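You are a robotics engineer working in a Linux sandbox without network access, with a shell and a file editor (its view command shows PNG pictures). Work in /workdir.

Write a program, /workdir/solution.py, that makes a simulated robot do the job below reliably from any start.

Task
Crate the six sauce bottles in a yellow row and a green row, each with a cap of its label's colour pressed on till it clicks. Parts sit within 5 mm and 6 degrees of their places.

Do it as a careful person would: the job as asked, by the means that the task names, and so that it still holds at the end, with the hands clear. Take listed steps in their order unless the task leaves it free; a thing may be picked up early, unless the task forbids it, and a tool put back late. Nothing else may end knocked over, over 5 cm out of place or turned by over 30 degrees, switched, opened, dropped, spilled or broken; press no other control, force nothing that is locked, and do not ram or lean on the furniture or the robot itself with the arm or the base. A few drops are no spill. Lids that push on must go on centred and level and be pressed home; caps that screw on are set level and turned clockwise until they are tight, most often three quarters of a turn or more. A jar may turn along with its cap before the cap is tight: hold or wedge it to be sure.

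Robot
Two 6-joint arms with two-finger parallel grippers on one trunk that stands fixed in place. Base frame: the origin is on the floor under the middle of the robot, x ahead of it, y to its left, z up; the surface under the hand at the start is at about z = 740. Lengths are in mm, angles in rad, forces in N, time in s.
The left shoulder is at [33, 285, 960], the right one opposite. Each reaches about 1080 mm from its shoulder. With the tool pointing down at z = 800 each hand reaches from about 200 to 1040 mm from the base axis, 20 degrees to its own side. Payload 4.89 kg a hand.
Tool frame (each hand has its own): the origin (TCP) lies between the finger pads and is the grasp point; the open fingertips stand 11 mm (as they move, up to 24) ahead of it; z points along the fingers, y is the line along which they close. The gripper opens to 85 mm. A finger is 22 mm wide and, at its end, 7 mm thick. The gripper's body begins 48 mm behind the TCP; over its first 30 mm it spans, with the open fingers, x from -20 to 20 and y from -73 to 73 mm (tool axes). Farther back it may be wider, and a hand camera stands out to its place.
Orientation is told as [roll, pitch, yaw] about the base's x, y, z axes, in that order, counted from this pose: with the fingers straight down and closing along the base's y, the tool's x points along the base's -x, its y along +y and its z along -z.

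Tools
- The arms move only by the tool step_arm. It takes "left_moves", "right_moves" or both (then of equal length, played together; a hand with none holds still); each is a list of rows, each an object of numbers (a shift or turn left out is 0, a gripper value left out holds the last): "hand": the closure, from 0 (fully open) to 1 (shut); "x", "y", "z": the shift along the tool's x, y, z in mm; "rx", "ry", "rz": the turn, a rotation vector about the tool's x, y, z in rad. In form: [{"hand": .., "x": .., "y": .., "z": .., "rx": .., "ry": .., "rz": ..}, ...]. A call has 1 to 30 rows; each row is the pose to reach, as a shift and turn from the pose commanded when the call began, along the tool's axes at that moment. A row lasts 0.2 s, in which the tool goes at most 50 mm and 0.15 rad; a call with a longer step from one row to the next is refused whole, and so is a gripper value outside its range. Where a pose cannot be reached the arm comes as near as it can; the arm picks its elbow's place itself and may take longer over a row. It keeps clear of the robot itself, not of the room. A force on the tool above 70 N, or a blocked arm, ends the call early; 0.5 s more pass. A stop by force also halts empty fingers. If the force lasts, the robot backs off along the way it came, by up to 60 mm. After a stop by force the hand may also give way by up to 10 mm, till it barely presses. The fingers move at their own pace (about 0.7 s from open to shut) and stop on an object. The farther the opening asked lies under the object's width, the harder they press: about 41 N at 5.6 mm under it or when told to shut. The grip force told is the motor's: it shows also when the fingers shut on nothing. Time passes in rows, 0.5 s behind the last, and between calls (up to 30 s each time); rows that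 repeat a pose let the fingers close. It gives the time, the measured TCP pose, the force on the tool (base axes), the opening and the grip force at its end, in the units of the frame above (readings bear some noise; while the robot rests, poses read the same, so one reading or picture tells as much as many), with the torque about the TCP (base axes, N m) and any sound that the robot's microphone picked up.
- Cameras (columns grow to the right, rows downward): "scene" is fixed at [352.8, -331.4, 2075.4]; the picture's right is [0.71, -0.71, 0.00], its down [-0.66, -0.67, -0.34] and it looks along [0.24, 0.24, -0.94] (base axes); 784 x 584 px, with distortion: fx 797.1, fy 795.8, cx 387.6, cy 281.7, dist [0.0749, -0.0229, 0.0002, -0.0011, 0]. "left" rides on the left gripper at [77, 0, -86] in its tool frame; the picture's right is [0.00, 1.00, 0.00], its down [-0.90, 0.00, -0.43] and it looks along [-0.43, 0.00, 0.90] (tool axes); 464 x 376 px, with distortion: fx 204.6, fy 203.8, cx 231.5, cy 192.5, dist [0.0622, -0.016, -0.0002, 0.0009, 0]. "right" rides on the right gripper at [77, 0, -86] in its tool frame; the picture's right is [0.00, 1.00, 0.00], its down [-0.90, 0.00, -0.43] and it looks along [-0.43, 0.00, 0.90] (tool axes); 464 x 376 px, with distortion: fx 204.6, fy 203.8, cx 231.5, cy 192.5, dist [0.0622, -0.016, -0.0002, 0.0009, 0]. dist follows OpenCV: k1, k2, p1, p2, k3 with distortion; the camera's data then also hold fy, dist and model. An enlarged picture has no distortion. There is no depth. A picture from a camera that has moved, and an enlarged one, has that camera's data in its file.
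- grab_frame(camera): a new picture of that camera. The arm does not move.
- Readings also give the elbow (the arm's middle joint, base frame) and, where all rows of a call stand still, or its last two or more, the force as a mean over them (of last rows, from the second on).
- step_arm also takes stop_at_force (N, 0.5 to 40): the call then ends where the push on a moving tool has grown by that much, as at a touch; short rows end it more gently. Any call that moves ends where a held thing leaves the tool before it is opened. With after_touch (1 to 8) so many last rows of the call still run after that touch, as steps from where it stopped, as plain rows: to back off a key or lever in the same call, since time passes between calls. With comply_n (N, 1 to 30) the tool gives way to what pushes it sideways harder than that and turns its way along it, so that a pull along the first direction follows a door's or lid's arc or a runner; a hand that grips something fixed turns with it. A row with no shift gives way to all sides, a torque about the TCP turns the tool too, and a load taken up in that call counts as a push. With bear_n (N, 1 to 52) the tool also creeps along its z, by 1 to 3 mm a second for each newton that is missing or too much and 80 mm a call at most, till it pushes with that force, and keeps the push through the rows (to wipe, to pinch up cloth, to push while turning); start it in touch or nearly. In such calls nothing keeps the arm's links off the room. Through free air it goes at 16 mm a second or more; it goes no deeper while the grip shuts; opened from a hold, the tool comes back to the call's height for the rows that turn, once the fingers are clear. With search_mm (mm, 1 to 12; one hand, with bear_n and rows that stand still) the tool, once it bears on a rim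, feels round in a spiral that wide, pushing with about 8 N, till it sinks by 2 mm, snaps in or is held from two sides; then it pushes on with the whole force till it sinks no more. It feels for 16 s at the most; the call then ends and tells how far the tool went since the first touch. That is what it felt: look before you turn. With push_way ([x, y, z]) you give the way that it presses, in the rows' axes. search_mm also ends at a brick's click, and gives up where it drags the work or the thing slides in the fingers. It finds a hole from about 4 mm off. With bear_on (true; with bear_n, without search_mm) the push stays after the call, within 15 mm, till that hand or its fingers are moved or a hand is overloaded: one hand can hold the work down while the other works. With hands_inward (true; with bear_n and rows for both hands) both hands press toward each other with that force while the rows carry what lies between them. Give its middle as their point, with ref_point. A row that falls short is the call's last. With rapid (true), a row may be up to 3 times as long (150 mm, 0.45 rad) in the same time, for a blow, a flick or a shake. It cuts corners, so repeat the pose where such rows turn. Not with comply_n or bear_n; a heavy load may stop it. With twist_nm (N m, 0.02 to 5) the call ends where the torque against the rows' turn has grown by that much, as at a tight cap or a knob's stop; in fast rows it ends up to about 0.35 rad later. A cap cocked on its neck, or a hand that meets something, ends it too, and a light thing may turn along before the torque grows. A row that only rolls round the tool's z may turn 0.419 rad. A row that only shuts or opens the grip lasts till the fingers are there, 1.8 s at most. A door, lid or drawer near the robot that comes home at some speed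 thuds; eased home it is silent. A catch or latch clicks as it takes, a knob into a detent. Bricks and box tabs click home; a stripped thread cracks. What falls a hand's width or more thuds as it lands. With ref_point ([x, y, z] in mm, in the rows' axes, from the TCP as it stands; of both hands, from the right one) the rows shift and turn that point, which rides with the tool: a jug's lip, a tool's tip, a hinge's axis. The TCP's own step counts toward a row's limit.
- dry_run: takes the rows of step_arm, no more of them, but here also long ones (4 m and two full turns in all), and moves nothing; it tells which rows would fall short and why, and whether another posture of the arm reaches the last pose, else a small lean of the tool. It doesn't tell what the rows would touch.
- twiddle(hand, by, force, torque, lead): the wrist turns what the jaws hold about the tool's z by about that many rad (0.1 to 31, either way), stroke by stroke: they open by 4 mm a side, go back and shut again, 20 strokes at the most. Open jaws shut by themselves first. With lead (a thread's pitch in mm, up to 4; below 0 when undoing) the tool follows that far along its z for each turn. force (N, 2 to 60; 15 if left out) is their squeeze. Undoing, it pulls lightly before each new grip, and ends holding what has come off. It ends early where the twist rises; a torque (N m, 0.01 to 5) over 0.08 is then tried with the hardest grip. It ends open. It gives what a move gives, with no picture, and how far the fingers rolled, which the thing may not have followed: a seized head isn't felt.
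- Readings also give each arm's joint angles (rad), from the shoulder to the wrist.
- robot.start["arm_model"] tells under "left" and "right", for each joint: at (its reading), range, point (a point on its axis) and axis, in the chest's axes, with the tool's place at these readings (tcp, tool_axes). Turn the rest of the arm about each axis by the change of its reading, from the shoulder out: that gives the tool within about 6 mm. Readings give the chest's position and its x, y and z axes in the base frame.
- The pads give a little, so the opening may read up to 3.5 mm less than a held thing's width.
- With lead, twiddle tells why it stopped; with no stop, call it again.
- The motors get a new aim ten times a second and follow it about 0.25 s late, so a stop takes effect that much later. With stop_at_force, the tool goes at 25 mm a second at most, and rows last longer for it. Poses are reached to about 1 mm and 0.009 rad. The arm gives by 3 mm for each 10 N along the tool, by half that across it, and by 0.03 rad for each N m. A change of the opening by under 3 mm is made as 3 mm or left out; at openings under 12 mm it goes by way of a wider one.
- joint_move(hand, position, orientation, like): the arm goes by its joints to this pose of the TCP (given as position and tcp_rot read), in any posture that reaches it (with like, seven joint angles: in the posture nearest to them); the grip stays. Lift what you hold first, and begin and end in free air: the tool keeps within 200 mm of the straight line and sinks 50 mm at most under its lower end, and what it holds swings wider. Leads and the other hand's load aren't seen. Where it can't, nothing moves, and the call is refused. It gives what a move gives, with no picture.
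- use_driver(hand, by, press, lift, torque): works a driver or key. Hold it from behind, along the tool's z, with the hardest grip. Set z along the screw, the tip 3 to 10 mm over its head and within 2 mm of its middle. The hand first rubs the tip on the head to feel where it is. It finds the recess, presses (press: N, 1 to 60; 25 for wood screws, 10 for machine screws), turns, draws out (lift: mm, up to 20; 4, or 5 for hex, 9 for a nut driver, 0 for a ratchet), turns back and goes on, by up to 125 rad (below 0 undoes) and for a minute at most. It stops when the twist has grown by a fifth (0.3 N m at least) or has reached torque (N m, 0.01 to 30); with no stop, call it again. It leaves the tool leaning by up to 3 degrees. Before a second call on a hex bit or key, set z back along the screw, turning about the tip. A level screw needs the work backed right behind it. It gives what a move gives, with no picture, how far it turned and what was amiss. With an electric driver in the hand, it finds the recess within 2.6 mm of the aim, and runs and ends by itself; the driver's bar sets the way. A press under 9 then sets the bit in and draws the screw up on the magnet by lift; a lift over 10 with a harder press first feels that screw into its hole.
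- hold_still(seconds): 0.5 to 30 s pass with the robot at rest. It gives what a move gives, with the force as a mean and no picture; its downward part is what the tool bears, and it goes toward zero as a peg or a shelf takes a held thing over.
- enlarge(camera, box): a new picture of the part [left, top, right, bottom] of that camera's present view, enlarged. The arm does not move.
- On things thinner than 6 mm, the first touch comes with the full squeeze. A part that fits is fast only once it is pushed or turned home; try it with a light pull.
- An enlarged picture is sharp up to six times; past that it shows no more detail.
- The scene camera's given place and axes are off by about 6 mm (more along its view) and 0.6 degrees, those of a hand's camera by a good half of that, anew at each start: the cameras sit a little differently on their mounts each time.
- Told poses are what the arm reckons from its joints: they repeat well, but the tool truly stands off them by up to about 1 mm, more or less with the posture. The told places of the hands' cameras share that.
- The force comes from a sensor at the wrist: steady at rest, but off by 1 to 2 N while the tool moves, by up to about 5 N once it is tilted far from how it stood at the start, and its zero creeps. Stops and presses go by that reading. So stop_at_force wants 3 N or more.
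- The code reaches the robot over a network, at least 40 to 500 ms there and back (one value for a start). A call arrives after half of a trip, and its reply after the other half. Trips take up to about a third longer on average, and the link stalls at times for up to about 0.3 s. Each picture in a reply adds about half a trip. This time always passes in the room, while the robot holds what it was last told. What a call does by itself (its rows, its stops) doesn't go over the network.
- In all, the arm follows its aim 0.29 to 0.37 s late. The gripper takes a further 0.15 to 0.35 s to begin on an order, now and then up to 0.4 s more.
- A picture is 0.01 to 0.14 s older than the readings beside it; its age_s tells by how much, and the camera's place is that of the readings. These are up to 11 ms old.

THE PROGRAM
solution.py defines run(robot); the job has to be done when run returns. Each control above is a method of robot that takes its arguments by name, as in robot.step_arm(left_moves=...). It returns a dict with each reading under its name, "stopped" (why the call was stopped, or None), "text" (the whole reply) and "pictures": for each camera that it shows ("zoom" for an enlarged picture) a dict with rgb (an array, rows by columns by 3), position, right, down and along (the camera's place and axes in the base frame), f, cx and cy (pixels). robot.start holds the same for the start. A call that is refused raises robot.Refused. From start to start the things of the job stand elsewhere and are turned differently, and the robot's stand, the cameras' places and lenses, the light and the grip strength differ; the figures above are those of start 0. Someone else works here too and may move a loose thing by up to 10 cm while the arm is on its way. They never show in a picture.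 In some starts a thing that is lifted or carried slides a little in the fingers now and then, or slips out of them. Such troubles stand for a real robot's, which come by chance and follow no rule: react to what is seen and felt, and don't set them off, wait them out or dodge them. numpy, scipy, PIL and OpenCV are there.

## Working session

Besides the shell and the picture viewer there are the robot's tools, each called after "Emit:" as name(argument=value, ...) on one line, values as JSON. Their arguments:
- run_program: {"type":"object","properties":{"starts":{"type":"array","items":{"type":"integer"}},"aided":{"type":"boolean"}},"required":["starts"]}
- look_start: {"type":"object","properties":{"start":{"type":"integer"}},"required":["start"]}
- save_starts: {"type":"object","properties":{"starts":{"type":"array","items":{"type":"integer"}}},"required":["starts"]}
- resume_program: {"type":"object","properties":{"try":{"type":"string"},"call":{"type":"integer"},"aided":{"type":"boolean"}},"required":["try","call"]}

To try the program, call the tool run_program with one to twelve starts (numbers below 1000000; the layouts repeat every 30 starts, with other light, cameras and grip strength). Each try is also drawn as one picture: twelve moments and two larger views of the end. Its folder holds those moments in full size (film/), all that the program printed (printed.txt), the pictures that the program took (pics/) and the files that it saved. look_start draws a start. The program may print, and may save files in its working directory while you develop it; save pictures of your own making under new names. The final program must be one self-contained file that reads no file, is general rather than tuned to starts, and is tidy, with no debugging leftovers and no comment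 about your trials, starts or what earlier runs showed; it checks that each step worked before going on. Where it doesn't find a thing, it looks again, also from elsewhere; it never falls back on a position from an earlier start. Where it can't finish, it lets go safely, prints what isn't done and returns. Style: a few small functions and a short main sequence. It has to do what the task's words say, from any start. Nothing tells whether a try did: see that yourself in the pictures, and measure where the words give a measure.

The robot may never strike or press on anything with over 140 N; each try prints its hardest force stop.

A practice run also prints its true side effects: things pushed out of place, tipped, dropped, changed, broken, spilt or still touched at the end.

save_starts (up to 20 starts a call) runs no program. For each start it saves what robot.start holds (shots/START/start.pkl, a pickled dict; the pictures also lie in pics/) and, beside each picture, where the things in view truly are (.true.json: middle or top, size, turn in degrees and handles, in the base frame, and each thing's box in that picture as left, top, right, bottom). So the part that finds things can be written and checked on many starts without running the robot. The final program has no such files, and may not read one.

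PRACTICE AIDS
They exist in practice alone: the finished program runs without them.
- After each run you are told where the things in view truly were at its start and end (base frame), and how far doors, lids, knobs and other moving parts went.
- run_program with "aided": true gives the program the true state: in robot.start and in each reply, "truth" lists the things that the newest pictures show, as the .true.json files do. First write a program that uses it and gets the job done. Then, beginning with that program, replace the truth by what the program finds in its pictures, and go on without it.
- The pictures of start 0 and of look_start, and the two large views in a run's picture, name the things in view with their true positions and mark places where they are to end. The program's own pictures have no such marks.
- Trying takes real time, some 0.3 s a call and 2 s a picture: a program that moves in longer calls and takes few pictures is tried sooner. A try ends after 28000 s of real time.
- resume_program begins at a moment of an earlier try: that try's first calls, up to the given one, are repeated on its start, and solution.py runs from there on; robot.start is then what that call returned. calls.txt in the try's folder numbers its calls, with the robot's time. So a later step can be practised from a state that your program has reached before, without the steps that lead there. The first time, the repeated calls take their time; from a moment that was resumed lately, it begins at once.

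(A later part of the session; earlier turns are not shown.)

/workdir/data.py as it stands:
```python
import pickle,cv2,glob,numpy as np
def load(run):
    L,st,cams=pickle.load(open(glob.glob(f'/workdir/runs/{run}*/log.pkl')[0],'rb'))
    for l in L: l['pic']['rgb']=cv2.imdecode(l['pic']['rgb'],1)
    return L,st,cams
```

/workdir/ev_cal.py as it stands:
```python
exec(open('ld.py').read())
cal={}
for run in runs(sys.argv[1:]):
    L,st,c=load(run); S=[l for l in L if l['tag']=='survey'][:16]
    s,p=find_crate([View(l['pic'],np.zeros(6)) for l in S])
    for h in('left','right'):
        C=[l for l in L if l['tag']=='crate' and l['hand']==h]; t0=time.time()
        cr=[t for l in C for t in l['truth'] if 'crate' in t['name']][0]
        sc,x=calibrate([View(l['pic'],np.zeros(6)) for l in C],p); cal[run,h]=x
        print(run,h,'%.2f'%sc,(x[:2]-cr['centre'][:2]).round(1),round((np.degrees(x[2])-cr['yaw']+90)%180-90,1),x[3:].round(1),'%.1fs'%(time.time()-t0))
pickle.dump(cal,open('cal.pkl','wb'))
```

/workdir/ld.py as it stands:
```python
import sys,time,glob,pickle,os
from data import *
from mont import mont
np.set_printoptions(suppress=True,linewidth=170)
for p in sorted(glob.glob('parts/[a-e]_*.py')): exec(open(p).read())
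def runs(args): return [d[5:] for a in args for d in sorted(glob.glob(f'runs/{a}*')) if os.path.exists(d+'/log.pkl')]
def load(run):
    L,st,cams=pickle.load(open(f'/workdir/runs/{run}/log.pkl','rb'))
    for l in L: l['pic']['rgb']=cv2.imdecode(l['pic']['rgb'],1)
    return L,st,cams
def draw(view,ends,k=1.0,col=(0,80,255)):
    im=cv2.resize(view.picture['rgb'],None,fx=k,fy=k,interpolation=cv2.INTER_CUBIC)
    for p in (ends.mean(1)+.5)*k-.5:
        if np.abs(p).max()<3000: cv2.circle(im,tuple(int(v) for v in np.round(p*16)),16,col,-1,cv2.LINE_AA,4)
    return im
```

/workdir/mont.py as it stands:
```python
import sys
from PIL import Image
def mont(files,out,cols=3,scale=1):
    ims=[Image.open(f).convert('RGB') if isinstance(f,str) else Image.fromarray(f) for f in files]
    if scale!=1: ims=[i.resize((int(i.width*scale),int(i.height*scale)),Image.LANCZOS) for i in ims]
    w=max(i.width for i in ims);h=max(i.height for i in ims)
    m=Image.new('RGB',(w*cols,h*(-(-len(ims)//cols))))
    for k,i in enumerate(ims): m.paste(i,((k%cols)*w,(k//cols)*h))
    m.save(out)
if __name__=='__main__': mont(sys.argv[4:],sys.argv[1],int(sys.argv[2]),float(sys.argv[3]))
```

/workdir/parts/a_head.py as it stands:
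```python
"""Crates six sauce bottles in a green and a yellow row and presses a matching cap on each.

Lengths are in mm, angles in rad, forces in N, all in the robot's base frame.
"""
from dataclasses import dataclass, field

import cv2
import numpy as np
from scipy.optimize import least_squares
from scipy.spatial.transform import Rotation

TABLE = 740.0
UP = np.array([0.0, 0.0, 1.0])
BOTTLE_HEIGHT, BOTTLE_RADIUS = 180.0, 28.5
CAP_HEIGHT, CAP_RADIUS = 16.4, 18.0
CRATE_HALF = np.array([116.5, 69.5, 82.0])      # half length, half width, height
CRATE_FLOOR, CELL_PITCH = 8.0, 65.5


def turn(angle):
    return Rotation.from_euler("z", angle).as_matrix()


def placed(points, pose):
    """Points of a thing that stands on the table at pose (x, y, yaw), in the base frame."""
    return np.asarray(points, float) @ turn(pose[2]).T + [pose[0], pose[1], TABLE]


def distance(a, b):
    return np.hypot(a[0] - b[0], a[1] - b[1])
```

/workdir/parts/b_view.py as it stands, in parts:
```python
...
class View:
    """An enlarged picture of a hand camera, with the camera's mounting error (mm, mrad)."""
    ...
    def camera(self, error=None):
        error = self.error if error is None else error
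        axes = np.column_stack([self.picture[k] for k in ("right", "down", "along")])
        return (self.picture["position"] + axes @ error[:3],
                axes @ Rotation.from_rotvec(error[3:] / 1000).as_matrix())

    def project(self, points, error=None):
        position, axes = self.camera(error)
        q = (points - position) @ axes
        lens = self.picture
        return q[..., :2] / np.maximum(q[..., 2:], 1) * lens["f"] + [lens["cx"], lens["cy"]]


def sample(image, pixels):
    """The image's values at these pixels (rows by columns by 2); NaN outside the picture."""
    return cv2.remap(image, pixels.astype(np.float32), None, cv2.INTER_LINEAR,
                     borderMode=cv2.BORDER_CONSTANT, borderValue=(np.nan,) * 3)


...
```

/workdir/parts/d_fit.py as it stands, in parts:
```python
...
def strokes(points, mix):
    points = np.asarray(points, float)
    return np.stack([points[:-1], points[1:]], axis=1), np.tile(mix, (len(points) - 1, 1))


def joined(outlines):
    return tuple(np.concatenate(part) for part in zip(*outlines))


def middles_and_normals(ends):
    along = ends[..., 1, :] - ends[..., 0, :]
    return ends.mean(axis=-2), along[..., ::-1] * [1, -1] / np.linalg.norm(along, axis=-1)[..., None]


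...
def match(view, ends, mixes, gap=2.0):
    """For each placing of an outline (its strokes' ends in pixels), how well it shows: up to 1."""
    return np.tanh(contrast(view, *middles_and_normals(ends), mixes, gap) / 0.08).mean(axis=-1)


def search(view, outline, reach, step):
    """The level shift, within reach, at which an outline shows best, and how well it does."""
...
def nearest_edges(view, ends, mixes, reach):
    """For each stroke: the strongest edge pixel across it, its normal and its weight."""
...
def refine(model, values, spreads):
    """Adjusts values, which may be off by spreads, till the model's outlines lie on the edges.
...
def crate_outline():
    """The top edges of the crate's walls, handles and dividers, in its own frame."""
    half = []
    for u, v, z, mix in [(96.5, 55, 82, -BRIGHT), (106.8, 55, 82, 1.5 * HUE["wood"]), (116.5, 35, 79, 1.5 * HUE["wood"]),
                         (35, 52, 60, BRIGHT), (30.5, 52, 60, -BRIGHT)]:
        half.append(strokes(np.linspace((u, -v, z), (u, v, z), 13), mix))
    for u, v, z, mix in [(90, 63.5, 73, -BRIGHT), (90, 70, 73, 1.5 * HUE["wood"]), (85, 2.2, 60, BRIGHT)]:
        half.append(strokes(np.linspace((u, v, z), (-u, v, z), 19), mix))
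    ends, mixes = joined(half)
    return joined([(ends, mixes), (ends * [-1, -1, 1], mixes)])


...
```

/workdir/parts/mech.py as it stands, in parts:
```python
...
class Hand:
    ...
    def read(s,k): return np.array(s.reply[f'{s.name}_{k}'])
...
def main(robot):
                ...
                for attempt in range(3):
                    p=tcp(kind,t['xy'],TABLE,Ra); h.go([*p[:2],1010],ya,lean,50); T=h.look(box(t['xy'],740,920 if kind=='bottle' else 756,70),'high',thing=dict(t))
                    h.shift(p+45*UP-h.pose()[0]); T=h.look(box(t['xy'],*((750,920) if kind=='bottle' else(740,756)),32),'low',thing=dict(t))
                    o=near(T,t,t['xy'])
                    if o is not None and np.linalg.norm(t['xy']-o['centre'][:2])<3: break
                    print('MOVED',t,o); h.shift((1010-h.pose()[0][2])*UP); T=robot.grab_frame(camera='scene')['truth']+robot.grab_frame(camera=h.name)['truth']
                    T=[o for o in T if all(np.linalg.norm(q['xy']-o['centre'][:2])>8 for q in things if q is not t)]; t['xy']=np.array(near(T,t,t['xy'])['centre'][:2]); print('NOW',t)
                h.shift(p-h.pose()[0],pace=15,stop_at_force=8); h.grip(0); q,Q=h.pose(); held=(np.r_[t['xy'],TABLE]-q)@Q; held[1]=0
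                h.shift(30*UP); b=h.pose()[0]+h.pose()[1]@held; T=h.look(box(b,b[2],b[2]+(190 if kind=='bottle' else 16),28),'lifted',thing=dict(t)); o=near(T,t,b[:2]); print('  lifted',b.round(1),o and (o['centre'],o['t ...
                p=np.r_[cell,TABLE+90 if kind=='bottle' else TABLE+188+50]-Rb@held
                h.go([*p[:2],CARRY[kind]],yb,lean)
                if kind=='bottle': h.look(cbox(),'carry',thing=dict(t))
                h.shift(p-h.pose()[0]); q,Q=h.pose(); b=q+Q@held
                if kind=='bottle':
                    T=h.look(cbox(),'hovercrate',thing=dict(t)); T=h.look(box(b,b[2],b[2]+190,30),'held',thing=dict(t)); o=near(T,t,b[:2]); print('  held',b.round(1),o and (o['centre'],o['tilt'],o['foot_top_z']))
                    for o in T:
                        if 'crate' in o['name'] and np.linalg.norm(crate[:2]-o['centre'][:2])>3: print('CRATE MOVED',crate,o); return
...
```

```bash
cd /workdir && cat > ev_ring.py <<'E'
exec(open('ld.py').read())
cal=pickle.load(open('cal.pkl','rb'))
def target(l,kind=None):
    t=l['thing']; kind=kind or t['kind']; p=l['pose'][0]
    return min([o for o in l['truth'] if ('cap' if kind=='cap' else 'sauce') in o['name']],key=lambda o:distance(p,o['centre']),default=None)
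P=[]
g=np.mgrid[-22:22.01:.2,-22:22.01:.2].transpose(1,2,0)
for run in runs(['007','008']):
    L,st,c=load(run)
    for l in L:
        if l['tag'] in('low','placed') and l['thing']['kind']=='bottle' or l['tag']=='mouth' and '008' in run:
            o=target(l,'bottle'); v=View(l['pic'],cal[run,l['hand']][3:]); xy=np.array(o['centre'][:2]); f=v.camera()[0][:2]-xy; f/=np.linalg.norm(f); s=f[::-1]*[-1,1]
            W=xy-g[...,:1]*f-g[...,1:]*s
            P.append(np.nan_to_num(sample(v.log,v.project(np.dstack([W,np.full(W.shape[:2],o['foot_top_z'][1])]))),nan=4.5))
P=np.array(P); P-=P.mean((1,2),keepdims=True)
M=P.mean(0)
def hp(a): return a-cv2.GaussianBlur(a,(0,0),8)
for it in range(3):
    sh=[np.array(cv2.minMaxLoc(cv2.matchTemplate(np.tanh(hp(p)*10),hp(M)[20:-20,20:-20],cv2.TM_CCORR))[3])-20 for p in P]
    A=np.array([np.roll(p,(-s[1],-s[0]),(0,1)) for p,s in zip(P,sh)]); M=A.mean(0)
print(len(P),np.mean(sh,0)*.2,np.std(sh,0)*.2,np.abs(sh).max(0)*.2)
def gray(a,k): return np.repeat(np.clip(128+a*k,0,255).astype(np.uint8)[...,None],3,2)
r=np.maximum(np.linalg.norm(g,axis=2),.1)
def rad(a): return (cv2.Sobel(a,-1,0,1)*g[...,0]+cv2.Sobel(a,-1,1,0)*g[...,1])/r/8*4
ims=[np.clip(np.exp(M+4.7),0,255).astype(np.uint8)]
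for mix in([1/3]*3,[-1,0,1],[-1,1,0]): ims.append(gray(np.mean([np.tanh(-rad((a@np.array(mix)).astype(np.float32))/.06) for a in A],0),127))
mont(ims,'v/a.png',4,1.8)
for ang in(0,45,90,135,180):
  for k,n in((1,'B'),(2,'b-r')):
    rr=np.arange(8,17,.4); print(ang,n,' '.join('%4d'%(int(ims[k][int(round(110-x*5*np.cos(np.radians(ang)))),int(round(110+x*5*np.sin(np.radians(ang)))),0])-128) for x in rr))
print(rr)
E
python ev_ring.py
```

```text
120 [-0.30666667 -0.09666667] [0.84337945 0.60717012] [2.8 2.4]
0 B -107   -5    4   -2   -2    2   27   66   65   38   33   -4  -20   -6   10   44   39   13   20   47   73   48   27
0 b-r -108  -21    0    0    0    3   19   34   35   25   26   22   16   17   23   50   64   65   72   88   85   54   18
45 B -122 -115  -44  -13  -18  -18   -5    5   89   81   59   22   18   55   64   45  -19   18   -9  -22   16   27   28
45 b-r -123 -100  -34   14   17   12  -15  -27    2   12   12   37   50   68   84   95  102   96   72   24    4    0   -2
90 B  -40  -90  -61  -34  -17    3    7   12   13   14   92  101   71  114   71   18  -12    9   10   17   16    9    9
90 b-r   11  -67 -103 -114  -77  -10    4    9   14   24   73  105   98  100   89   49   15    7   -4   10   10    6    5
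135 B    0  -29  -34  -77  -88  -82   12   22   26   27   27   45   89  118   64   10   -4   -1    0   -1   -5   -4   -2
135 b-r   26   12   -3  -84 -102 -101  -39   -9   16   20   25   60   91  112   94   76   28   11    9    8    6    2    7
180 B   13   13   17   -9  -84  -77  -27   23   27   23   18   21   64   65   54   31   -2   -6   -7   -5   -7   -4   -3
180 b-r   14   14    5  -35  -84  -85  -41    2   19   20   22   29   70   87   82   56   21    7   -1   -8   -7   -1    0
[ 8.   8.4  8.8  9.2  9.6 10.  10.4 10.8 11.2 11.6 12.  12.4 12.8 13.2 13.6 14.  14.4 14.8 15.2 15.6 16.  16.4 16.8]
```

View /workdir/v/a.png

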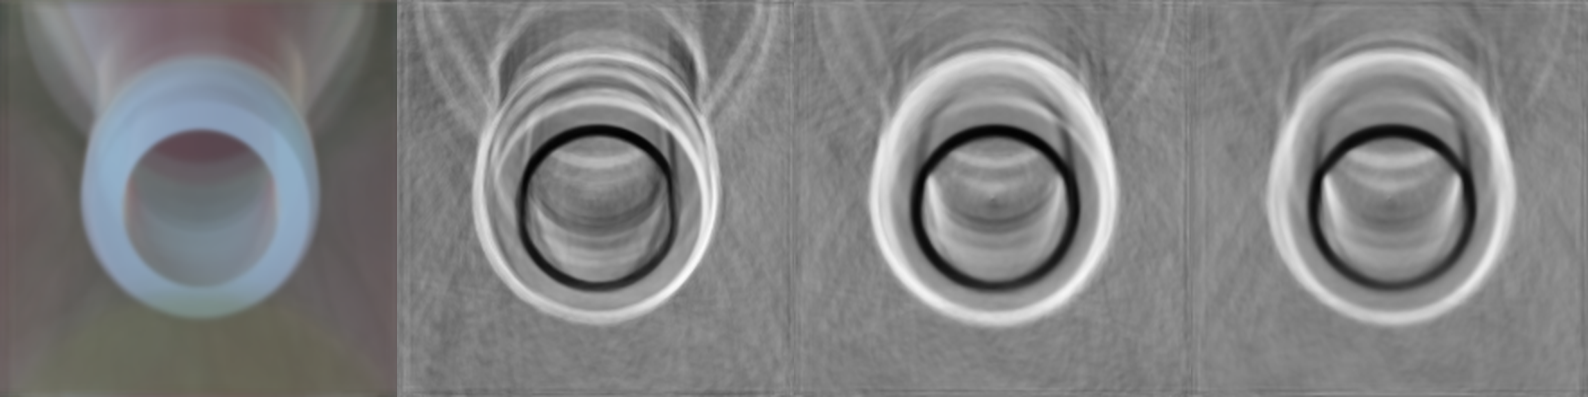

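```bash
cd /workdir && cat >> parts/d_fit.py <<'E'


def arc(radius, z, first, last, mix):
    """Part of a level circle; the angles are in degrees from the side that faces the camera."""
    angles = np.radians(np.arange(first, last + 1, 8))
    return strokes([(radius * np.cos(a), radius * np.sin(a), z) for a in angles], mix)


def facing(view, ends, foot):
    """The strokes of a round thing with its foot here, turned toward the camera."""
    away = view.camera()[0] - foot
    return ends @ turn(np.arctan2(away[1], away[0])).T + foot
E
cat >> ld.py <<'E'
def target(l,kind=None):
    t=l['thing']; kind=kind or t['kind']; p=l['pose'][0]
    return min([o for o in l['truth'] if ('cap' if kind=='cap' else 'sauce') in o['name']],key=lambda o:np.linalg.norm(p-[*o['centre'][:2],o['foot_top_z'][1]]),default=None)
def gray(a,k): return np.repeat(np.clip(128+a*k,0,255).astype(np.uint8)[...,None],3,2)
E
cat > ev_prof.py <<'E'
exec(open('ld.py').read())
cal=pickle.load(open('cal.pkl','rb'))
B=[];C=[]
for run in runs(['008']):
    L,st,c=load(run)
    for l in L:
        if l['tag'] in('low','high'):
            o=target(l); v=View(l['pic'],cal[run,l['hand']][3:]); foot=np.r_[o['centre'][:2],740]
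            (B if l['thing']['kind']=='bottle' else C).append((v,foot,l['thing']['colour'],l['tag']))
def scan(S,fn,xs,name):
    print(name); 
    for col in('green','yellow'):
        print('  ',col[0],' '.join('%s:%d'%(round(x,1),100*np.mean([match(v,v.project(facing(v,fn(x,col)[0],f))[None],fn(x,col)[1],1.5)[0] for v,f,c,_ in S if c==col])) for x in xs))
scan(B,lambda z,c:arc(28.5,z,-48,48,-HUE[c]),np.arange(84,104,1.5),'label top')
scan(B,lambda z,c:arc(28.5,z,-48,48,HUE[c]),np.arange(8,36,2),'label bottom')
def side(r,c,a=np.radians(72)): return joined([strokes(np.linspace((r*np.cos(a),r*np.sin(a),30),(r*np.cos(a),r*np.sin(a),85),8),HUE[c]),strokes(np.linspace((r*np.cos(a),-r*np.sin(a),85),(r*np.cos(a),-r*np.sin(a),30),8),HUE[c])])
scan(B,side,np.arange(26,31,.5),'label sides')
C=[c for c in C if c[3]=='low']
scan(C,lambda r,c:arc(r,16,120,240,HUE[c]),np.arange(16,20,.4),'cap far')
scan(C,lambda r,c:arc(r,0,-60,60,HUE[c]),np.arange(15,20,.4),'cap near')
scan(C,lambda r,c:joined([arc(r,8,78,102,HUE[c]),arc(r,8,258,282,HUE[c])]),np.arange(16,20,.4),'cap side')
scan(C,lambda r,c:arc(r,16,-60,60,BRIGHT),np.arange(15,20,.4),'cap near top')
E
python ev_prof.py
```

```text
label top
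   g 84.0:-43 85.5:-36 87.0:-26 88.5:-12 90.0:2 91.5:19 93.0:34 94.5:50 96.0:63 97.5:73 99.0:79 100.5:81 102.0:77 103.5:66
   y 84.0:-15 85.5:-11 87.0:-6 88.5:-2 90.0:2 91.5:13 93.0:27 94.5:41 96.0:55 97.5:69 99.0:84 100.5:90 102.0:91 103.5:89
label bottom
   g 8:13 10:17 12:21 14:26 16:31 18:38 20:46 22:57 24:67 26:77 28:84 30:89 32:92 34:93
   y 8:0 10:0 12:5 14:13 16:22 18:31 20:41 22:51 24:63 26:75 28:85 30:93 32:97 34:98
label sides
   g 26.0:-13 26.5:0 27.0:17 27.5:32 28.0:44 28.5:54 29.0:57 29.5:54 30.0:45 30.5:32
   y 26.0:-14 26.5:-4 27.0:12 27.5:32 28.0:51 28.5:66 29.0:72 29.5:70 30.0:57 30.5:40
cap far
   g 16.0:10 16.4:20 16.8:38 17.2:57 17.6:77 18.0:79 18.4:69 18.8:56 19.2:37 19.6:16
   y 16.0:4 16.4:8 16.8:24 17.2:51 17.6:71 18.0:82 18.4:88 18.8:77 19.2:56 19.6:27
cap near
   g 15.0:28 15.4:35 15.8:42 16.2:52 16.6:60 17.0:62 17.4:54 17.8:39 18.2:23 18.6:10 19.0:3 19.4:0 19.8:0
   y 15.0:33 15.4:42 15.8:56 16.2:75 16.6:83 17.0:82 17.4:66 17.8:41 18.2:22 18.6:9 19.0:4 19.4:5 19.8:5
cap side
   g 16.0:21 16.4:33 16.8:47 17.2:58 17.6:66 18.0:63 18.4:56 18.8:47 19.2:36 19.6:23
   y 16.0:16 16.4:29 16.8:42 17.2:47 17.6:58 18.0:62 18.4:56 18.8:50 19.2:37 19.6:26
cap near top
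   g 15.0:-32 15.4:-19 15.8:6 16.2:20 16.6:21 17.0:20 17.4:11 17.8:3 18.2:6 18.6:6 19.0:1 19.4:-5 19.8:-7
   y 15.0:-31 15.4:-19 15.8:14 16.2:43 16.6:62 17.0:62 17.4:45 17.8:18 18.2:8 18.6:10 19.0:6 19.4:9 19.8:7
```

```bash
cd /workdir && cat >> parts/d_fit.py <<'E'


def label_outline(colour):
    left, right = (np.array([9.0, y, 0]) for y in (27.3, -27.3))
    return joined([arc(28.7, 99, -56, 56, -HUE[colour]), arc(28.7, 29, -48, 48, HUE[colour]),
                   strokes(np.linspace(left + 32 * UP, left + 90 * UP, 8), HUE[colour]),
                   strokes(np.linspace(right + 90 * UP, right + 32 * UP, 8), HUE[colour])])


def cap_outline(colour):
    return joined([arc(17.8, 15, 96, 264, HUE[colour]), arc(17.5, 0, -80, 80, HUE[colour]),
                   arc(17.5, 15.5, -56, 56, BRIGHT)])


MOUTH = joined([arc(8.8, 180, 0, 360, -BRIGHT + HUE["wood"]), arc(12.7, 179, 112, 248, BRIGHT / 2 - HUE["wood"]),
                arc(13.7, 174, -64, 64, -HUE["wood"])])


def locate(view, outline, foot, reach):
    """How well a round, upright thing shows near where its foot should be, and where it is."""
    ends, mixes = facing(view, outline[0], foot), outline[1]
    shift = search(view, (ends, mixes), reach, 1.0)[1]
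    ends = facing(view, outline[0], foot + shift)
    score, rest = refine(lambda d: [(view, view.project(ends + [*d, 0]), mixes)], [0, 0], [3, 3])
    return score, foot + shift + [*rest, 0]
E
cat > ev_loc.py <<'E'
exec(open('ld.py').read())
cal=pickle.load(open('cal.pkl','rb'))
res={};bad=[]
rng=np.random.default_rng(0)
for run in runs(sys.argv[1:]):
    L,st,c=load(run)
    for l in L:
        if l['tag'] not in('low','high','placed','mouth','capped'): continue
        kind='bottle' if l['tag']=='mouth' else l['thing']['kind']; col=l['thing']['colour']
        o=target(l,kind); v=View(l['pic'],cal[run,l['hand']][3:])
        if o is None or distance(o['centre'],l['pose'][0])>30: continue
        foot=np.r_[o['centre'][:2],(740 if l['tag'] in('low','high') else 748 if kind=='bottle' else o['centre'][2]-8)]
        for nm,ol in ([('cap',cap_outline(col))] if kind=='cap' else [('mouth',MOUTH)] if l['tag'] in('mouth','placed') else [('mouth',MOUTH),('label',label_outline(col)),('both',joined([MOUTH,label_outline(col)]))]):
            s,p=locate(v,ol,foot+[*rng.uniform(-8,8,2),0],14); e=(p-foot)@l['pose'][1]
            s2=locate(v,ol,foot+np.r_[turn(rng.uniform(0,7))[:2,0]*30,0],10)[0]
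            res.setdefault((l['tag'],nm),[]).append((s,e[0],e[1],s2))
            if np.hypot(*e[:2])>3 or s<.35: bad.append(draw(v,v.project(facing(v,ol[0],p)))); print(run,l['tag'],nm,round(s,2),e.round(1))
for k,r in res.items():
    r=np.array(r); print(k,len(r),'score min %.2f med %.2f false max %.2f'%(r[:,0].min(),np.median(r[:,0]),r[:,3].max()),'bias',np.median(r[:,1:3],0).round(2),'sd',r[:,1:3].std(0).round(2))
if bad: mont(bad[:12],'v/a.png',4,.8)
E
python ev_loc.py 008
```

```text
008_start1 high mouth 0.34 [-1.4 -0.1 -0. ]
008_start1 low both 0.34 [-1.7 -0.1 -0. ]
008_start33 low mouth 0.32 [13.1 -0.6  0.1]
008_start33 low mouth 0.33 [13.3 -0.6  0.1]
008_start33 low mouth 0.12 [-0.5  0.4  0.1]
('high', 'mouth') 36 score min 0.34 med 0.98 false max 0.59 bias [-0.72 -0.14] sd [0.57 0.82]
('high', 'label') 36 score min 0.57 med 0.84 false max 0.38 bias [-0.77 -0.06] sd [0.62 0.9 ]
('high', 'both') 36 score min 0.50 med 0.91 false max 0.32 bias [-0.69 -0.1 ] sd [0.57 0.82]
('low', 'mouth') 36 score min 0.12 med 0.92 false max 0.35 bias [-0.88 -0.1 ] sd [3.31 0.89]
('low', 'label') 36 score min 0.74 med 0.91 false max 0.20 bias [-0.91  0.03] sd [0.61 0.83]
('low', 'both') 36 score min 0.34 med 0.90 false max 0.23 bias [-0.88 -0.04] sd [0.64 0.81]
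('placed', 'mouth') 36 score min 0.69 med 0.97 false max 0.40 bias [-1.03  0.29] sd [0.54 0.69]
('high', 'cap') 16 score min 0.55 med 1.00 false max 0.13 bias [-0.97  0.37] sd [0.74 0.49]
('low', 'cap') 36 score min 0.68 med 0.93 false max 0.23 bias [-0.86  0.36] sd [0.54 0.81]
('mouth', 'mouth') 36 score min 0.65 med 0.87 false max 0.38 bias [-1.13  0.36] sd [0.46 0.84]
('capped', 'cap') 36 score min 0.43 med 0.89 false max 0.46 bias [-1.11  0.2 ] sd [0.53 0.9 ]
```

```bash
cd /workdir && cat > ev_geo.py <<'E'
exec(open('ld.py').read())
cal=pickle.load(open('cal.pkl','rb'))
g0=np.array([96.5,82,106.8,82,116.5,79,35,30.5,60,63.5,73,70,73,2.2,60])
def outline(g):
    half=[]
    for u,v,z,mix in [(g[0],55,g[1],-BRIGHT),(g[2],55,g[3],1.5*HUE["wood"]),(g[4],35,g[5],1.5*HUE["wood"]),(g[6],52,g[8],BRIGHT),(g[7],52,g[8],-BRIGHT)]:
        half.append(strokes(np.linspace((u,-v,z),(u,v,z),13),mix))
    for u,v,z,mix in [(90,g[9],g[10],-BRIGHT),(90,g[11],g[12],1.5*HUE["wood"]),(85,g[13],g[14],BRIGHT)]:
        half.append(strokes(np.linspace((u,v,z),(-u,v,z),19),mix))
    e,m=joined(half); return joined([(e,m),(e*[-1,-1,1],m)])[0]
D=[]
for run in runs(['008']):
    L,st,c=load(run)
    for h in('left','right'):
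        x=cal[run,h]; V=[View(l['pic'],x[3:]) for l in L if l['tag']=='crate' and l['hand']==h]
        E=[nearest_edges(v,v.project(placed(CRATE_ENDS,x[:3])),CRATE_MIXES,3) for v in V]; O=[]
        for l in L:
            if l['hand']==h and l['tag'] in('low','high','placed') and not(l['tag']=='placed' and l['thing']['kind']=='cap'):
                o=target(l); v=View(l['pic'],x[3:]); col=l['thing']['colour']
                if distance(o['centre'],l['pose'][0])>30: continue
                foot=np.r_[o['centre'][:2],748 if l['tag']=='placed' else 740]; ol=cap_outline(col) if l['thing']['kind']=='cap' else MOUTH
                s,p=locate(v,ol,foot,4)
                if s>.6: e=facing(v,ol[0],p); O.append((v,e-p+foot,nearest_edges(v,v.project(e),ol[1],3)))
        D.append((x,V,E,O))
def res(y):
    G=outline(y[:15]); out=[(y[:15]-g0)*.3]
    for k,(x,V,E,O) in enumerate(D):
        q=y[15+11*k:26+11*k]; P=placed(G,q[:3])
        for v,(p,n,w) in zip(V,E): out.append(((v.project(P,q[3:9]).mean(1)-p)*n).sum(1)*w)
        for v,e,(p,n,w) in O: out.append(((v.project(e+[*q[9:],0],q[3:9]).mean(1)-p)*n).sum(1)*w*.25)
        out.append(q[3:]/4)
    return np.concatenate(out)
y=least_squares(res,np.r_[g0,np.concatenate([np.r_[d[0],0,0] for d in D])],loss='soft_l1',f_scale=.5,max_nfev=15).x
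print(g0);print(y[:15].round(1));Y=y[15:].reshape(-1,11);print(Y[:,3:].round(1));print((Y[:,:9]-[d[0] for d in D]).mean(0).round(2),Y[:,3:].mean(0).round(2))
E
time python ev_geo.py
```

```text
[ 96.5  82.  106.8  82.  116.5  79.   35.   30.5  60.   63.5  73.   70.   73.    2.2  60. ]
[ 97.   79.9 107.7  79.6 117.5  77.2  35.5  30.7  57.8  63.7  70.4  70.8  69.2   2.4  57.6]
[[-5.6 -4.1  3.3 -2.1 -0.7 -5.2 -0.6  0. ]
 [-2.8 -0.6 -3.2  2.3  1.3 -2.3 -0.5  0.1]
 [-0.9  0.5  2.5  5.6 -5.8  4.6 -0.3 -0.8]
 [-0.2  0.2  6.  -5.7  4.4 -0.1  0.3 -0.4]
 [-0.1 -2.   5.1 -2.6  1.2  0.8  0.6 -1. ]
 [-0.3 -3.5 -2.3  0.1  3.   0.8  0.8  0.2]
 [-2.1 -2.1  1.3 -0.4  2.   0.5 -0.5 -0.2]
 [ 1.4 -1.4 -1.3 -3.8  6.7  0.1  0.2  0.5]
 [-3.6 -1.4 -3.6 -0.4  3.5 -4.7  0.6  0.1]
 [ 1.9  5.8  0.   3.7 -0.9 -0.7 -0.7  0.8]
 [ 1.6 -2.2 -4.6 -2.4 -2.8 10.4  0.2  0.2]
 [-1.6  0.5 -2.9 10.2  1.6  4.7  0.5  0.8]]
[ 0.05 -0.   -0.   -0.09 -0.45  0.05  1.11  0.13  0.61] [-1.02 -0.85  0.03  0.36  1.12  0.73  0.04  0.02]
real	0m12.857s
user	0m14.480s
sys	0m0.556s
```

```bash
cd /workdir && python - <<'E'
s=open('parts/d_fit.py').read()
s=s.replace('''[(96.5, 55, 82, -BRIGHT), (106.8, 55, 82, 1.5 * HUE["wood"]), (116.5, 35, 79, 1.5 * HUE["wood"]),
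                         (35, 52, 60, BRIGHT), (30.5, 52, 60, -BRIGHT)]''','''[(96.7, 55, 80.5, -BRIGHT), (107.4, 55, 80.5, wood), (117, 35, 78, wood),
                         (35.4, 52, 58.5, BRIGHT), (30.6, 52, 58.5, -BRIGHT)]''').replace('''[(90, 63.5, 73, -BRIGHT), (90, 70, 73, 1.5 * HUE["wood"]), (85, 2.2, 60, BRIGHT)]''','''[(90, 63.5, 71, -BRIGHT), (90, 70.5, 70.5, wood), (85, 2.4, 58.5, BRIGHT)]''').replace("    half = []\n",'    half, wood = [], 1.5 * HUE["wood"]\n')
open('parts/d_fit.py','w').write(s)
E
sed -i 's/CELL_PITCH = 8.0, 65.5/CELL_PITCH = 8.0, 66.0/' parts/a_head.py; python ev_cal.py 007 008 | cut -c1-60 | awk '{printf "%s ",$3}'; python ev_loc.py 008
```

```text
0.92 0.91 0.88 0.93 0.90 0.90 0.94 0.94 0.85 0.90 0.91 0.91 0.94 0.95 008_start1 high mouth 0.38 [19.5  7.9  0.1]
008_start1 low both 0.33 [-1.  -0.1 -0. ]
008_start1 low mouth 0.41 [ 1.5 -2.7 -0.2]
008_start33 low mouth 0.32 [ 3.  -3.1  0. ]
008_start33 low mouth 0.35 [ 0.3 -0.9  0. ]
008_start33 low mouth 0.3 [ 0.4 -0.6 -0. ]
008_start33 low mouth 0.29 [12.5  2.8 -1.7]
008_start33 capped cap 0.48 [-6.4  1.2  0. ]
('high', 'mouth') 36 score min 0.36 med 0.98 false max 0.59 bias [-0.11 -0.17] sd [3.27 1.56]
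('high', 'label') 36 score min 0.58 med 0.84 false max 0.23 bias [-0.29 -0.08] sd [0.63 0.91]
('high', 'both') 36 score min 0.48 med 0.92 false max 0.32 bias [-0.14 -0.11] sd [0.57 0.83]
('low', 'mouth') 36 score min 0.29 med 0.92 false max 0.36 bias [ 0.   -0.23] sd [2.26 1.17]
('low', 'label') 36 score min 0.74 med 0.92 false max 0.21 bias [-0.39 -0.01] sd [0.62 0.82]
('low', 'both') 36 score min 0.33 med 0.91 false max 0.22 bias [-0.19 -0.04] sd [0.64 0.81]
('placed', 'mouth') 36 score min 0.68 med 0.97 false max 0.43 bias [-0.32  0.22] sd [0.62 0.68]
('high', 'cap') 16 score min 0.56 med 1.00 false max 0.14 bias [-0.47  0.35] sd [0.75 0.48]
('low', 'cap') 36 score min 0.69 med 0.93 false max 0.23 bias [-0.16  0.37] sd [0.64 0.78]
('mouth', 'mouth') 36 score min 0.65 med 0.87 false max 0.39 bias [-0.4   0.29] sd [0.49 0.82]
('capped', 'cap') 36 score min 0.42 med 0.87 false max 0.48 bias [-0.44  0.16] sd [1.15 0.87]
```

View /workdir/v/a.png

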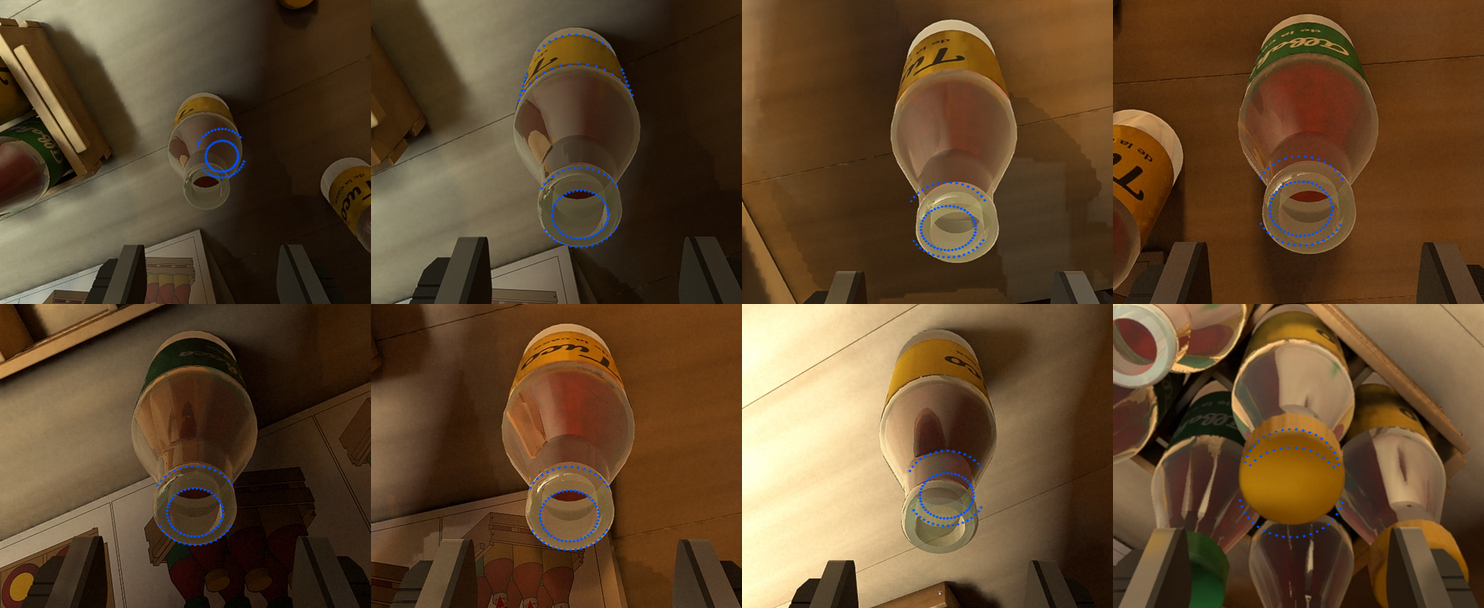

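```bash
cd /workdir && cat > ev_lda.py <<'E'
exec(open('ld.py').read())
cal=pickle.load(open('cal.pkl','rb'))
arcs={'in near':(8.8,180,-56,56),'in far':(8.8,180,64,296),'out far':(12.7,179,112,248),'out side':(13.6,175,72,104),'out side2':(13.6,175,256,288),'out near':(13.7,174,-64,64),'top near':(12,180,-64,64),'lab top':(28.7,99,-56,56)}
S={}
for run in runs(['007','008']):
    L,st,c=load(run)
    for l in L:
        if l['tag'] not in('low','high','placed','mouth') or (l['tag']!='mouth' and l['thing']['kind']=='cap') or (l['tag']=='mouth' and '007' in run): continue
        col=l['thing']['colour']; o=target(l,'bottle'); v=View(l['pic'],cal[run,l['hand']][3:])
        foot=np.r_[o['centre'][:2],o['foot_top_z'][0]]; s,p=locate(v,joined([MOUTH,label_outline(col)]),foot,2)
        for k,a in arcs.items():
            m,n=middles_and_normals(v.project(facing(v,arc(*a,BRIGHT)[0],p))); d=sample(v.log,(m+2*n)[None])-sample(v.log,(m-2*n)[None])
            S.setdefault(k+(col if 'lab' in k else ''),[]).append(np.nan_to_num(d[0]))
from scipy.optimize import minimize
for k,d in S.items():
    d=np.array(d); f=lambda w:np.mean(np.exp(-2*np.tanh(d@w/.08).mean(1)))+.01*w@w
    w=minimize(f,[0.1,0.1,0.1]).x; m=np.tanh(d@w/.08).mean(1); print(k,w.round(2),np.percentile(m,[0,3,10,50]).round(2))
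E
python ev_lda.py
```

```text
in near [ 0.27 -0.22 -0.61] [0.13 0.78 0.95 1.  ]
in far [ 1.31 -0.8  -0.52] [-0.26  0.24  0.58  0.92]
out far [-1.    0.4   0.76] [0.   0.28 0.46 0.96]
out side [-0.71  0.63  0.28] [-0.59 -0.19  0.35  0.96]
out side2 [-0.7  -0.05  0.82] [-0.65 -0.18  0.18  0.89]
out near [-1.52  0.69  0.79] [-0.09  0.24  0.52  0.88]
top near [-0.26  0.94  0.6 ] [-0.69 -0.59  0.14  0.69]
lab topgreen [0.38 0.02 0.15] [0.43 0.57 0.98 1.  ]
lab topyellow [-0.17 -0.12  0.49] [0.14 0.91 0.98 1.  ]
```

```bash
cd /workdir && python - <<'E'
s=open('parts/d_fit.py').read()
a=s.index('MOUTH = joined'); b=s.index('def locate')
s=s[:a]+'''MOUTH = joined([arc(8.8, 180, 0, 360, -FROST), arc(12.7, 179, 112, 248, FROST), arc(13.7, 174, -64, 64, FROST)])


'''+s[b:]+'''

def fit_held(view, outline, foot, height):
    """How well a held thing shows, and where its foot is: it may have slid down or tilted."""
    ends = facing(view, outline[0], foot)
    lever = (height - (ends[..., 2:] - foot[2])) / height
    way = facing(view, np.eye(3), foot) - foot

    def model(d):
        return [(view, view.project(ends + (d[:3] + lever * [*d[3:], 0]) @ way), outline[1])]

    trials = [(0, 0, -slide, tilt, 0) for slide in range(-2, 13) for tilt in np.arange(-4, 5) * height / 150]
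    rough = max(trials, key=lambda d: match(view, model(np.array(d))[0][1][None], outline[1], 3))
    score, d = refine(model, rough, [0.7, 1, 4, height / 50, height / 100])
    return score, foot + (d[:3] + [*d[3:], 0]) @ way, d
'''
open('parts/d_fit.py','w').write(s)
s=open('parts/b_view.py').read()
s=s.replace('HUE = {','FROST = np.array([-1.0, 0.5, 0.8])\nHUE = {')
open('parts/b_view.py','w').write(s)
E
cat > ev_held.py <<'E'
exec(open('ld.py').read())
cal=pickle.load(open('cal.pkl','rb'))
res={};bad=[]
for run in runs(sys.argv[1:]):
    L,st,c=load(run)
    for l in L:
        if l['tag']=='low': low=l
        if l['tag'] not in('held','heldcap'): continue
        kind=l['thing']['kind']; col=l['thing']['colour']; o=target(l); v=View(l['pic'],cal[run,l['hand']][3:])
        p,R=l['pose']; foot=p+R[:,2]*{'bottle':8,'cap':15}[kind]-UP*{'bottle':174,'cap':11}[kind]; H={'bottle':174,'cap':11}[kind]
        if o is None: continue
        ol=cap_outline(col) if kind=='cap' else joined([MOUTH,label_outline(col)])
        s,f,d=fit_held(v,ol,foot,H); mid=np.r_[o['centre'][:2],o['foot_top_z'][0]]; way=facing(v,np.eye(3),foot)-foot
        true=way@(mid-foot); est=d[:3]+np.r_[d[3:]/2,0]; res.setdefault(kind,[]).append(np.r_[s,est-true,true])
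        if np.abs(true).max()>2 or o['tilt']>0 or np.hypot(*(est-true)[:2])>2 or s<.45: print(run,kind,round(s,2),'true',true.round(1),o['tilt'],'fit',d.round(1))
for k,r in res.items(): r=np.array(r); print(k,len(r),r[:,0].min().round(2),r.mean(0).round(2),r.std(0).round(2))
E
python ev_held.py 008; python ev_loc.py 008 | grep "'mouth')\|both"
```

```text
008_start1 bottle 0.89 true [-1.   0.2 -0.2] 1 fit [ 1.4 -0.3  2.  -3.  -1. ]
008_start1 cap 0.55 true [ 0.3 -0.2 -0.7] 1 fit [-0.3 -0.9 -0.8  0.6  0.1]
008_start1 bottle 0.84 true [-0.  0. -0.] 1 fit [ 1.2 -0.4  1.1 -0.  -0.5]
008_start1 bottle 0.67 true [-0.7  0.3 -5.9] 0 fit [-0.8 -0.2 -6.5  0.2  0.2]
008_start2 bottle 0.76 true [-0.7  1.  -1. ] 1 fit [-0.   1.1 -0.4 -2.4  1.6]
008_start2 bottle 0.88 true [ 0.1 -0.1  0.7] 1 fit [ 0.1  1.   0.6 -0.6 -1.8]
008_start2 bottle 0.66 true [-1.1 -0.9 -0.8] 1 fit [ 0.4  1.1  0.3 -2.7 -1.2]
008_start2 cap 0.74 true [ 0.2 -0.2 -0. ] 1 fit [-0.2  0.8  0.6  0.3  0.3]
008_start2 cap 0.39 true [-0.   0.4  0.5] 0 fit [0.9 0.8 2.  0.5 0.2]
008_start3 bottle 0.8 true [-1.5 -0.3 -1.3] 1 fit [-0.8  0.  -0.  -2.3  1.1]
008_start3 bottle 0.85 true [-0.2 -0.7 -1.2] 1 fit [-0.1 -0.3 -0.4 -3.5  1.9]
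008_start3 cap 0.89 true [-0.8 -0.4 -0.5] 1 fit [-0.9  0.1 -0.9  0.3 -0. ]
008_start3 bottle 0.82 true [-0.8 -0.3 -2.2] 0 fit [-1.3  0.1 -1.3 -1.8  0.5]
008_start3 cap 0.78 true [ 0.2 -0.1  0.1] 1 fit [-0.  -0.1 -0.2  0.4  0.1]
008_start33 bottle 0.37 true [-0.3 -0.5 -0.2] 0 fit [ 0.1 -0.4 -0.6 -1.8  0.7]
008_start33 cap 0.69 true [ 0.2  0.1 -0.4] 0 fit [ 3.4 -1.2  3.8 -1.3 -0. ]
008_start33 cap 0.84 true [-0.3 -1.  -0.1] 1 fit [-2.8 -0.6 -2.3  1.  -0. ]
008_start33 bottle 0.79 true [-0.7 -0.9  0. ] 1 fit [ 0.6 -0.9  1.4 -3.  -1.7]
008_start33 cap 0.25 true [-1.2  0.8  0.4] 0 fit [ 0.3 -0.1  1.4  0.3 -0. ]
008_start33 cap 0.32 true [-0.7  0.2 -1.1] 1 fit [ -0.1   0.1 -11.6  -0.4   0.4]
008_start33 cap 0.24 true [-0.5  0.3 -0.2] 0 fit [-0.2  0.1 -8.6 -0.1 -0. ]
008_start4 bottle 0.89 true [ 0.2  0.1 -4.3] 0 fit [ 0.3 -0.3 -3.8 -1.1 -0.2]
008_start4 bottle 0.95 true [-0.3 -0.1 -0.7] 1 fit [ 0.8  0.   1.2 -2.9 -2.4]
008_start4 bottle 0.68 true [ 0.1 -0.8 -0.1] 1 fit [ 0.  -0.4 -0.2 -1.8 -0.9]
008_start4 bottle 0.87 true [ 1.2  0.2 -2.2] 0 fit [ 1.6 -0.2 -1.6 -1.2 -0.8]
008_start5 bottle 0.63 true [-0.2  0.8 -1.1] 1 fit [-0.5 -0.1 -0.2 -1.3  1.6]
008_start5 cap 0.91 true [ 0.1 -0.4 -0.3] 1 fit [-1.9 -0.4 -1.3  0.9 -0. ]
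008_start5 cap 0.84 true [ 1.   0.2 -0. ] 1 fit [-0.8 -0.1 -1.   0.7  0.1]
008_start5 cap 0.67 true [ 0.1 -0.  -0.3] 1 fit [-0.3 -0.4  1.1 -0.2  0. ]
bottle 36 0.37 [ 0.79 -0.28  0.08  0.72 -0.15 -0.13 -0.78] [0.12 0.68 0.75 0.76 0.71 0.58 1.28]
cap 36 0.24 [ 0.69 -0.04 -0.1  -0.29  0.02  0.03 -0.21] [0.18 0.94 0.73 2.57 0.71 0.42 0.44]
('high', 'mouth') 36 score min 0.46 med 0.97 false max 0.55 bias [-0.15 -0.15] sd [0.57 0.83]
('high', 'both') 36 score min 0.57 med 0.92 false max 0.29 bias [-0.15 -0.11] sd [0.57 0.83]
('low', 'mouth') 36 score min 0.11 med 0.91 false max 0.37 bias [-0.15 -0.08] sd [0.66 0.81]
('low', 'both') 36 score min 0.36 med 0.92 false max 0.23 bias [-0.17 -0.02] sd [0.64 0.81]
('placed', 'mouth') 36 score min 0.78 med 0.96 false max 0.39 bias [-0.31  0.22] sd [0.63 0.68]
('mouth', 'mouth') 36 score min 0.67 med 0.89 false max 0.31 bias [-0.37  0.28] sd [0.52 0.81]
```

```bash
cd /workdir && cat > ev_mix.py <<'E'
exec(open('ld.py').read())
cal=pickle.load(open('cal.pkl','rb'))
S={}
for run in runs(['007','008']):
    L,st,c=load(run)
    for l in L:
        if l['tag'] not in('low','high','capped','survey'): continue
        v=View(l['pic'],cal[run,l['hand']][3:])
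        for o in (l['truth'] if l['tag']=='survey' else [target(l)]):
            if o is None or not('cap' in o['name'] or 'sauce' in o['name']): continue
            kind='cap' if 'cap' in o['name'] else 'bottle'; col=o['name'].split()[0]; ol=cap_outline(col) if kind=='cap' else label_outline(col)
            foot=np.r_[o['centre'][:2],o['foot_top_z'][0]]; e=v.project(facing(v,ol[0],foot))
            if e.min()<4 or e[...,0].max()>460 or e[...,1].max()>376: continue
            s,p=locate(v,ol,foot,1); m,n=middles_and_normals(v.project(facing(v,ol[0],p)))
            d=np.nan_to_num(sample(v.log,(m+2*n)[None])-sample(v.log,(m-2*n)[None]))[0]; sg=np.sign(ol[1]@HUE[col]).round(); sg[np.abs(ol[1]@HUE[col])<1e-6]=0
            S.setdefault((kind,col,l['tag']=='capped'),[]).append((d*sg[:,None])[sg!=0])
for w in([-.5,1.5,-1],[-.7,1.4,-.7],[-.6,1.2,-.6],[-1,1.7,-.7],[-1,2,-1],[-.3,1,-.7],[-1,1,0],[-1,.8,.2]):
    print(w,' | '.join('%s%s%s '%(k[0][0],k[1][0],'c'*k[2])+' '.join('%d'%x for x in 100*np.percentile(np.tanh(np.array(d)@w/.08).mean(1),[1,10,50,99])) for k,d in sorted(S.items())))
E
python ev_mix.py
```

```text
[-0.5, 1.5, -1] bg -12 70 93 99 | by 11 73 94 99 | cg 58 93 99 99 | cgc 78 83 94 99 | cy 39 86 99 99 | cyc 83 90 99 99
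[-0.7, 1.4, -0.7] bg -5 74 95 99 | by 5 75 93 99 | cg 63 97 99 99 | cgc 87 87 95 99 | cy 42 89 99 99 | cyc 73 88 96 99
[-0.6, 1.2, -0.6] bg -4 73 94 99 | by 4 74 93 99 | cg 63 96 99 99 | cgc 86 87 94 99 | cy 41 86 99 99 | cyc 72 88 95 99
[-1, 1.7, -0.7] bg 0 78 96 99 | by 2 74 92 99 | cg 62 99 99 99 | cgc 88 89 96 99 | cy 44 88 99 99 | cyc 69 83 94 99
[-1, 2, -1] bg -7 75 97 99 | by 6 76 94 99 | cg 63 99 99 99 | cgc 88 89 97 99 | cy 46 92 99 99 | cyc 72 89 97 99
[-0.3, 1, -0.7] bg -10 67 90 99 | by 8 73 94 99 | cg 58 91 99 99 | cgc 76 81 92 98 | cy 39 80 99 99 | cyc 83 90 98 99
[-1, 1, 0] bg 1 71 95 99 | by -90 -80 -60 -3 | cg 59 97 99 99 | cgc 76 81 90 99 | cy -88 -78 -56 89 | cyc -65 -59 -27 14
[-1, 0.8, 0.2] bg 0 60 92 99 | by -99 -98 -88 -11 | cg 58 94 99 99 | cgc 68 72 86 99 | cy -99 -99 -92 74 | cyc -91 -89 -81 -22
```

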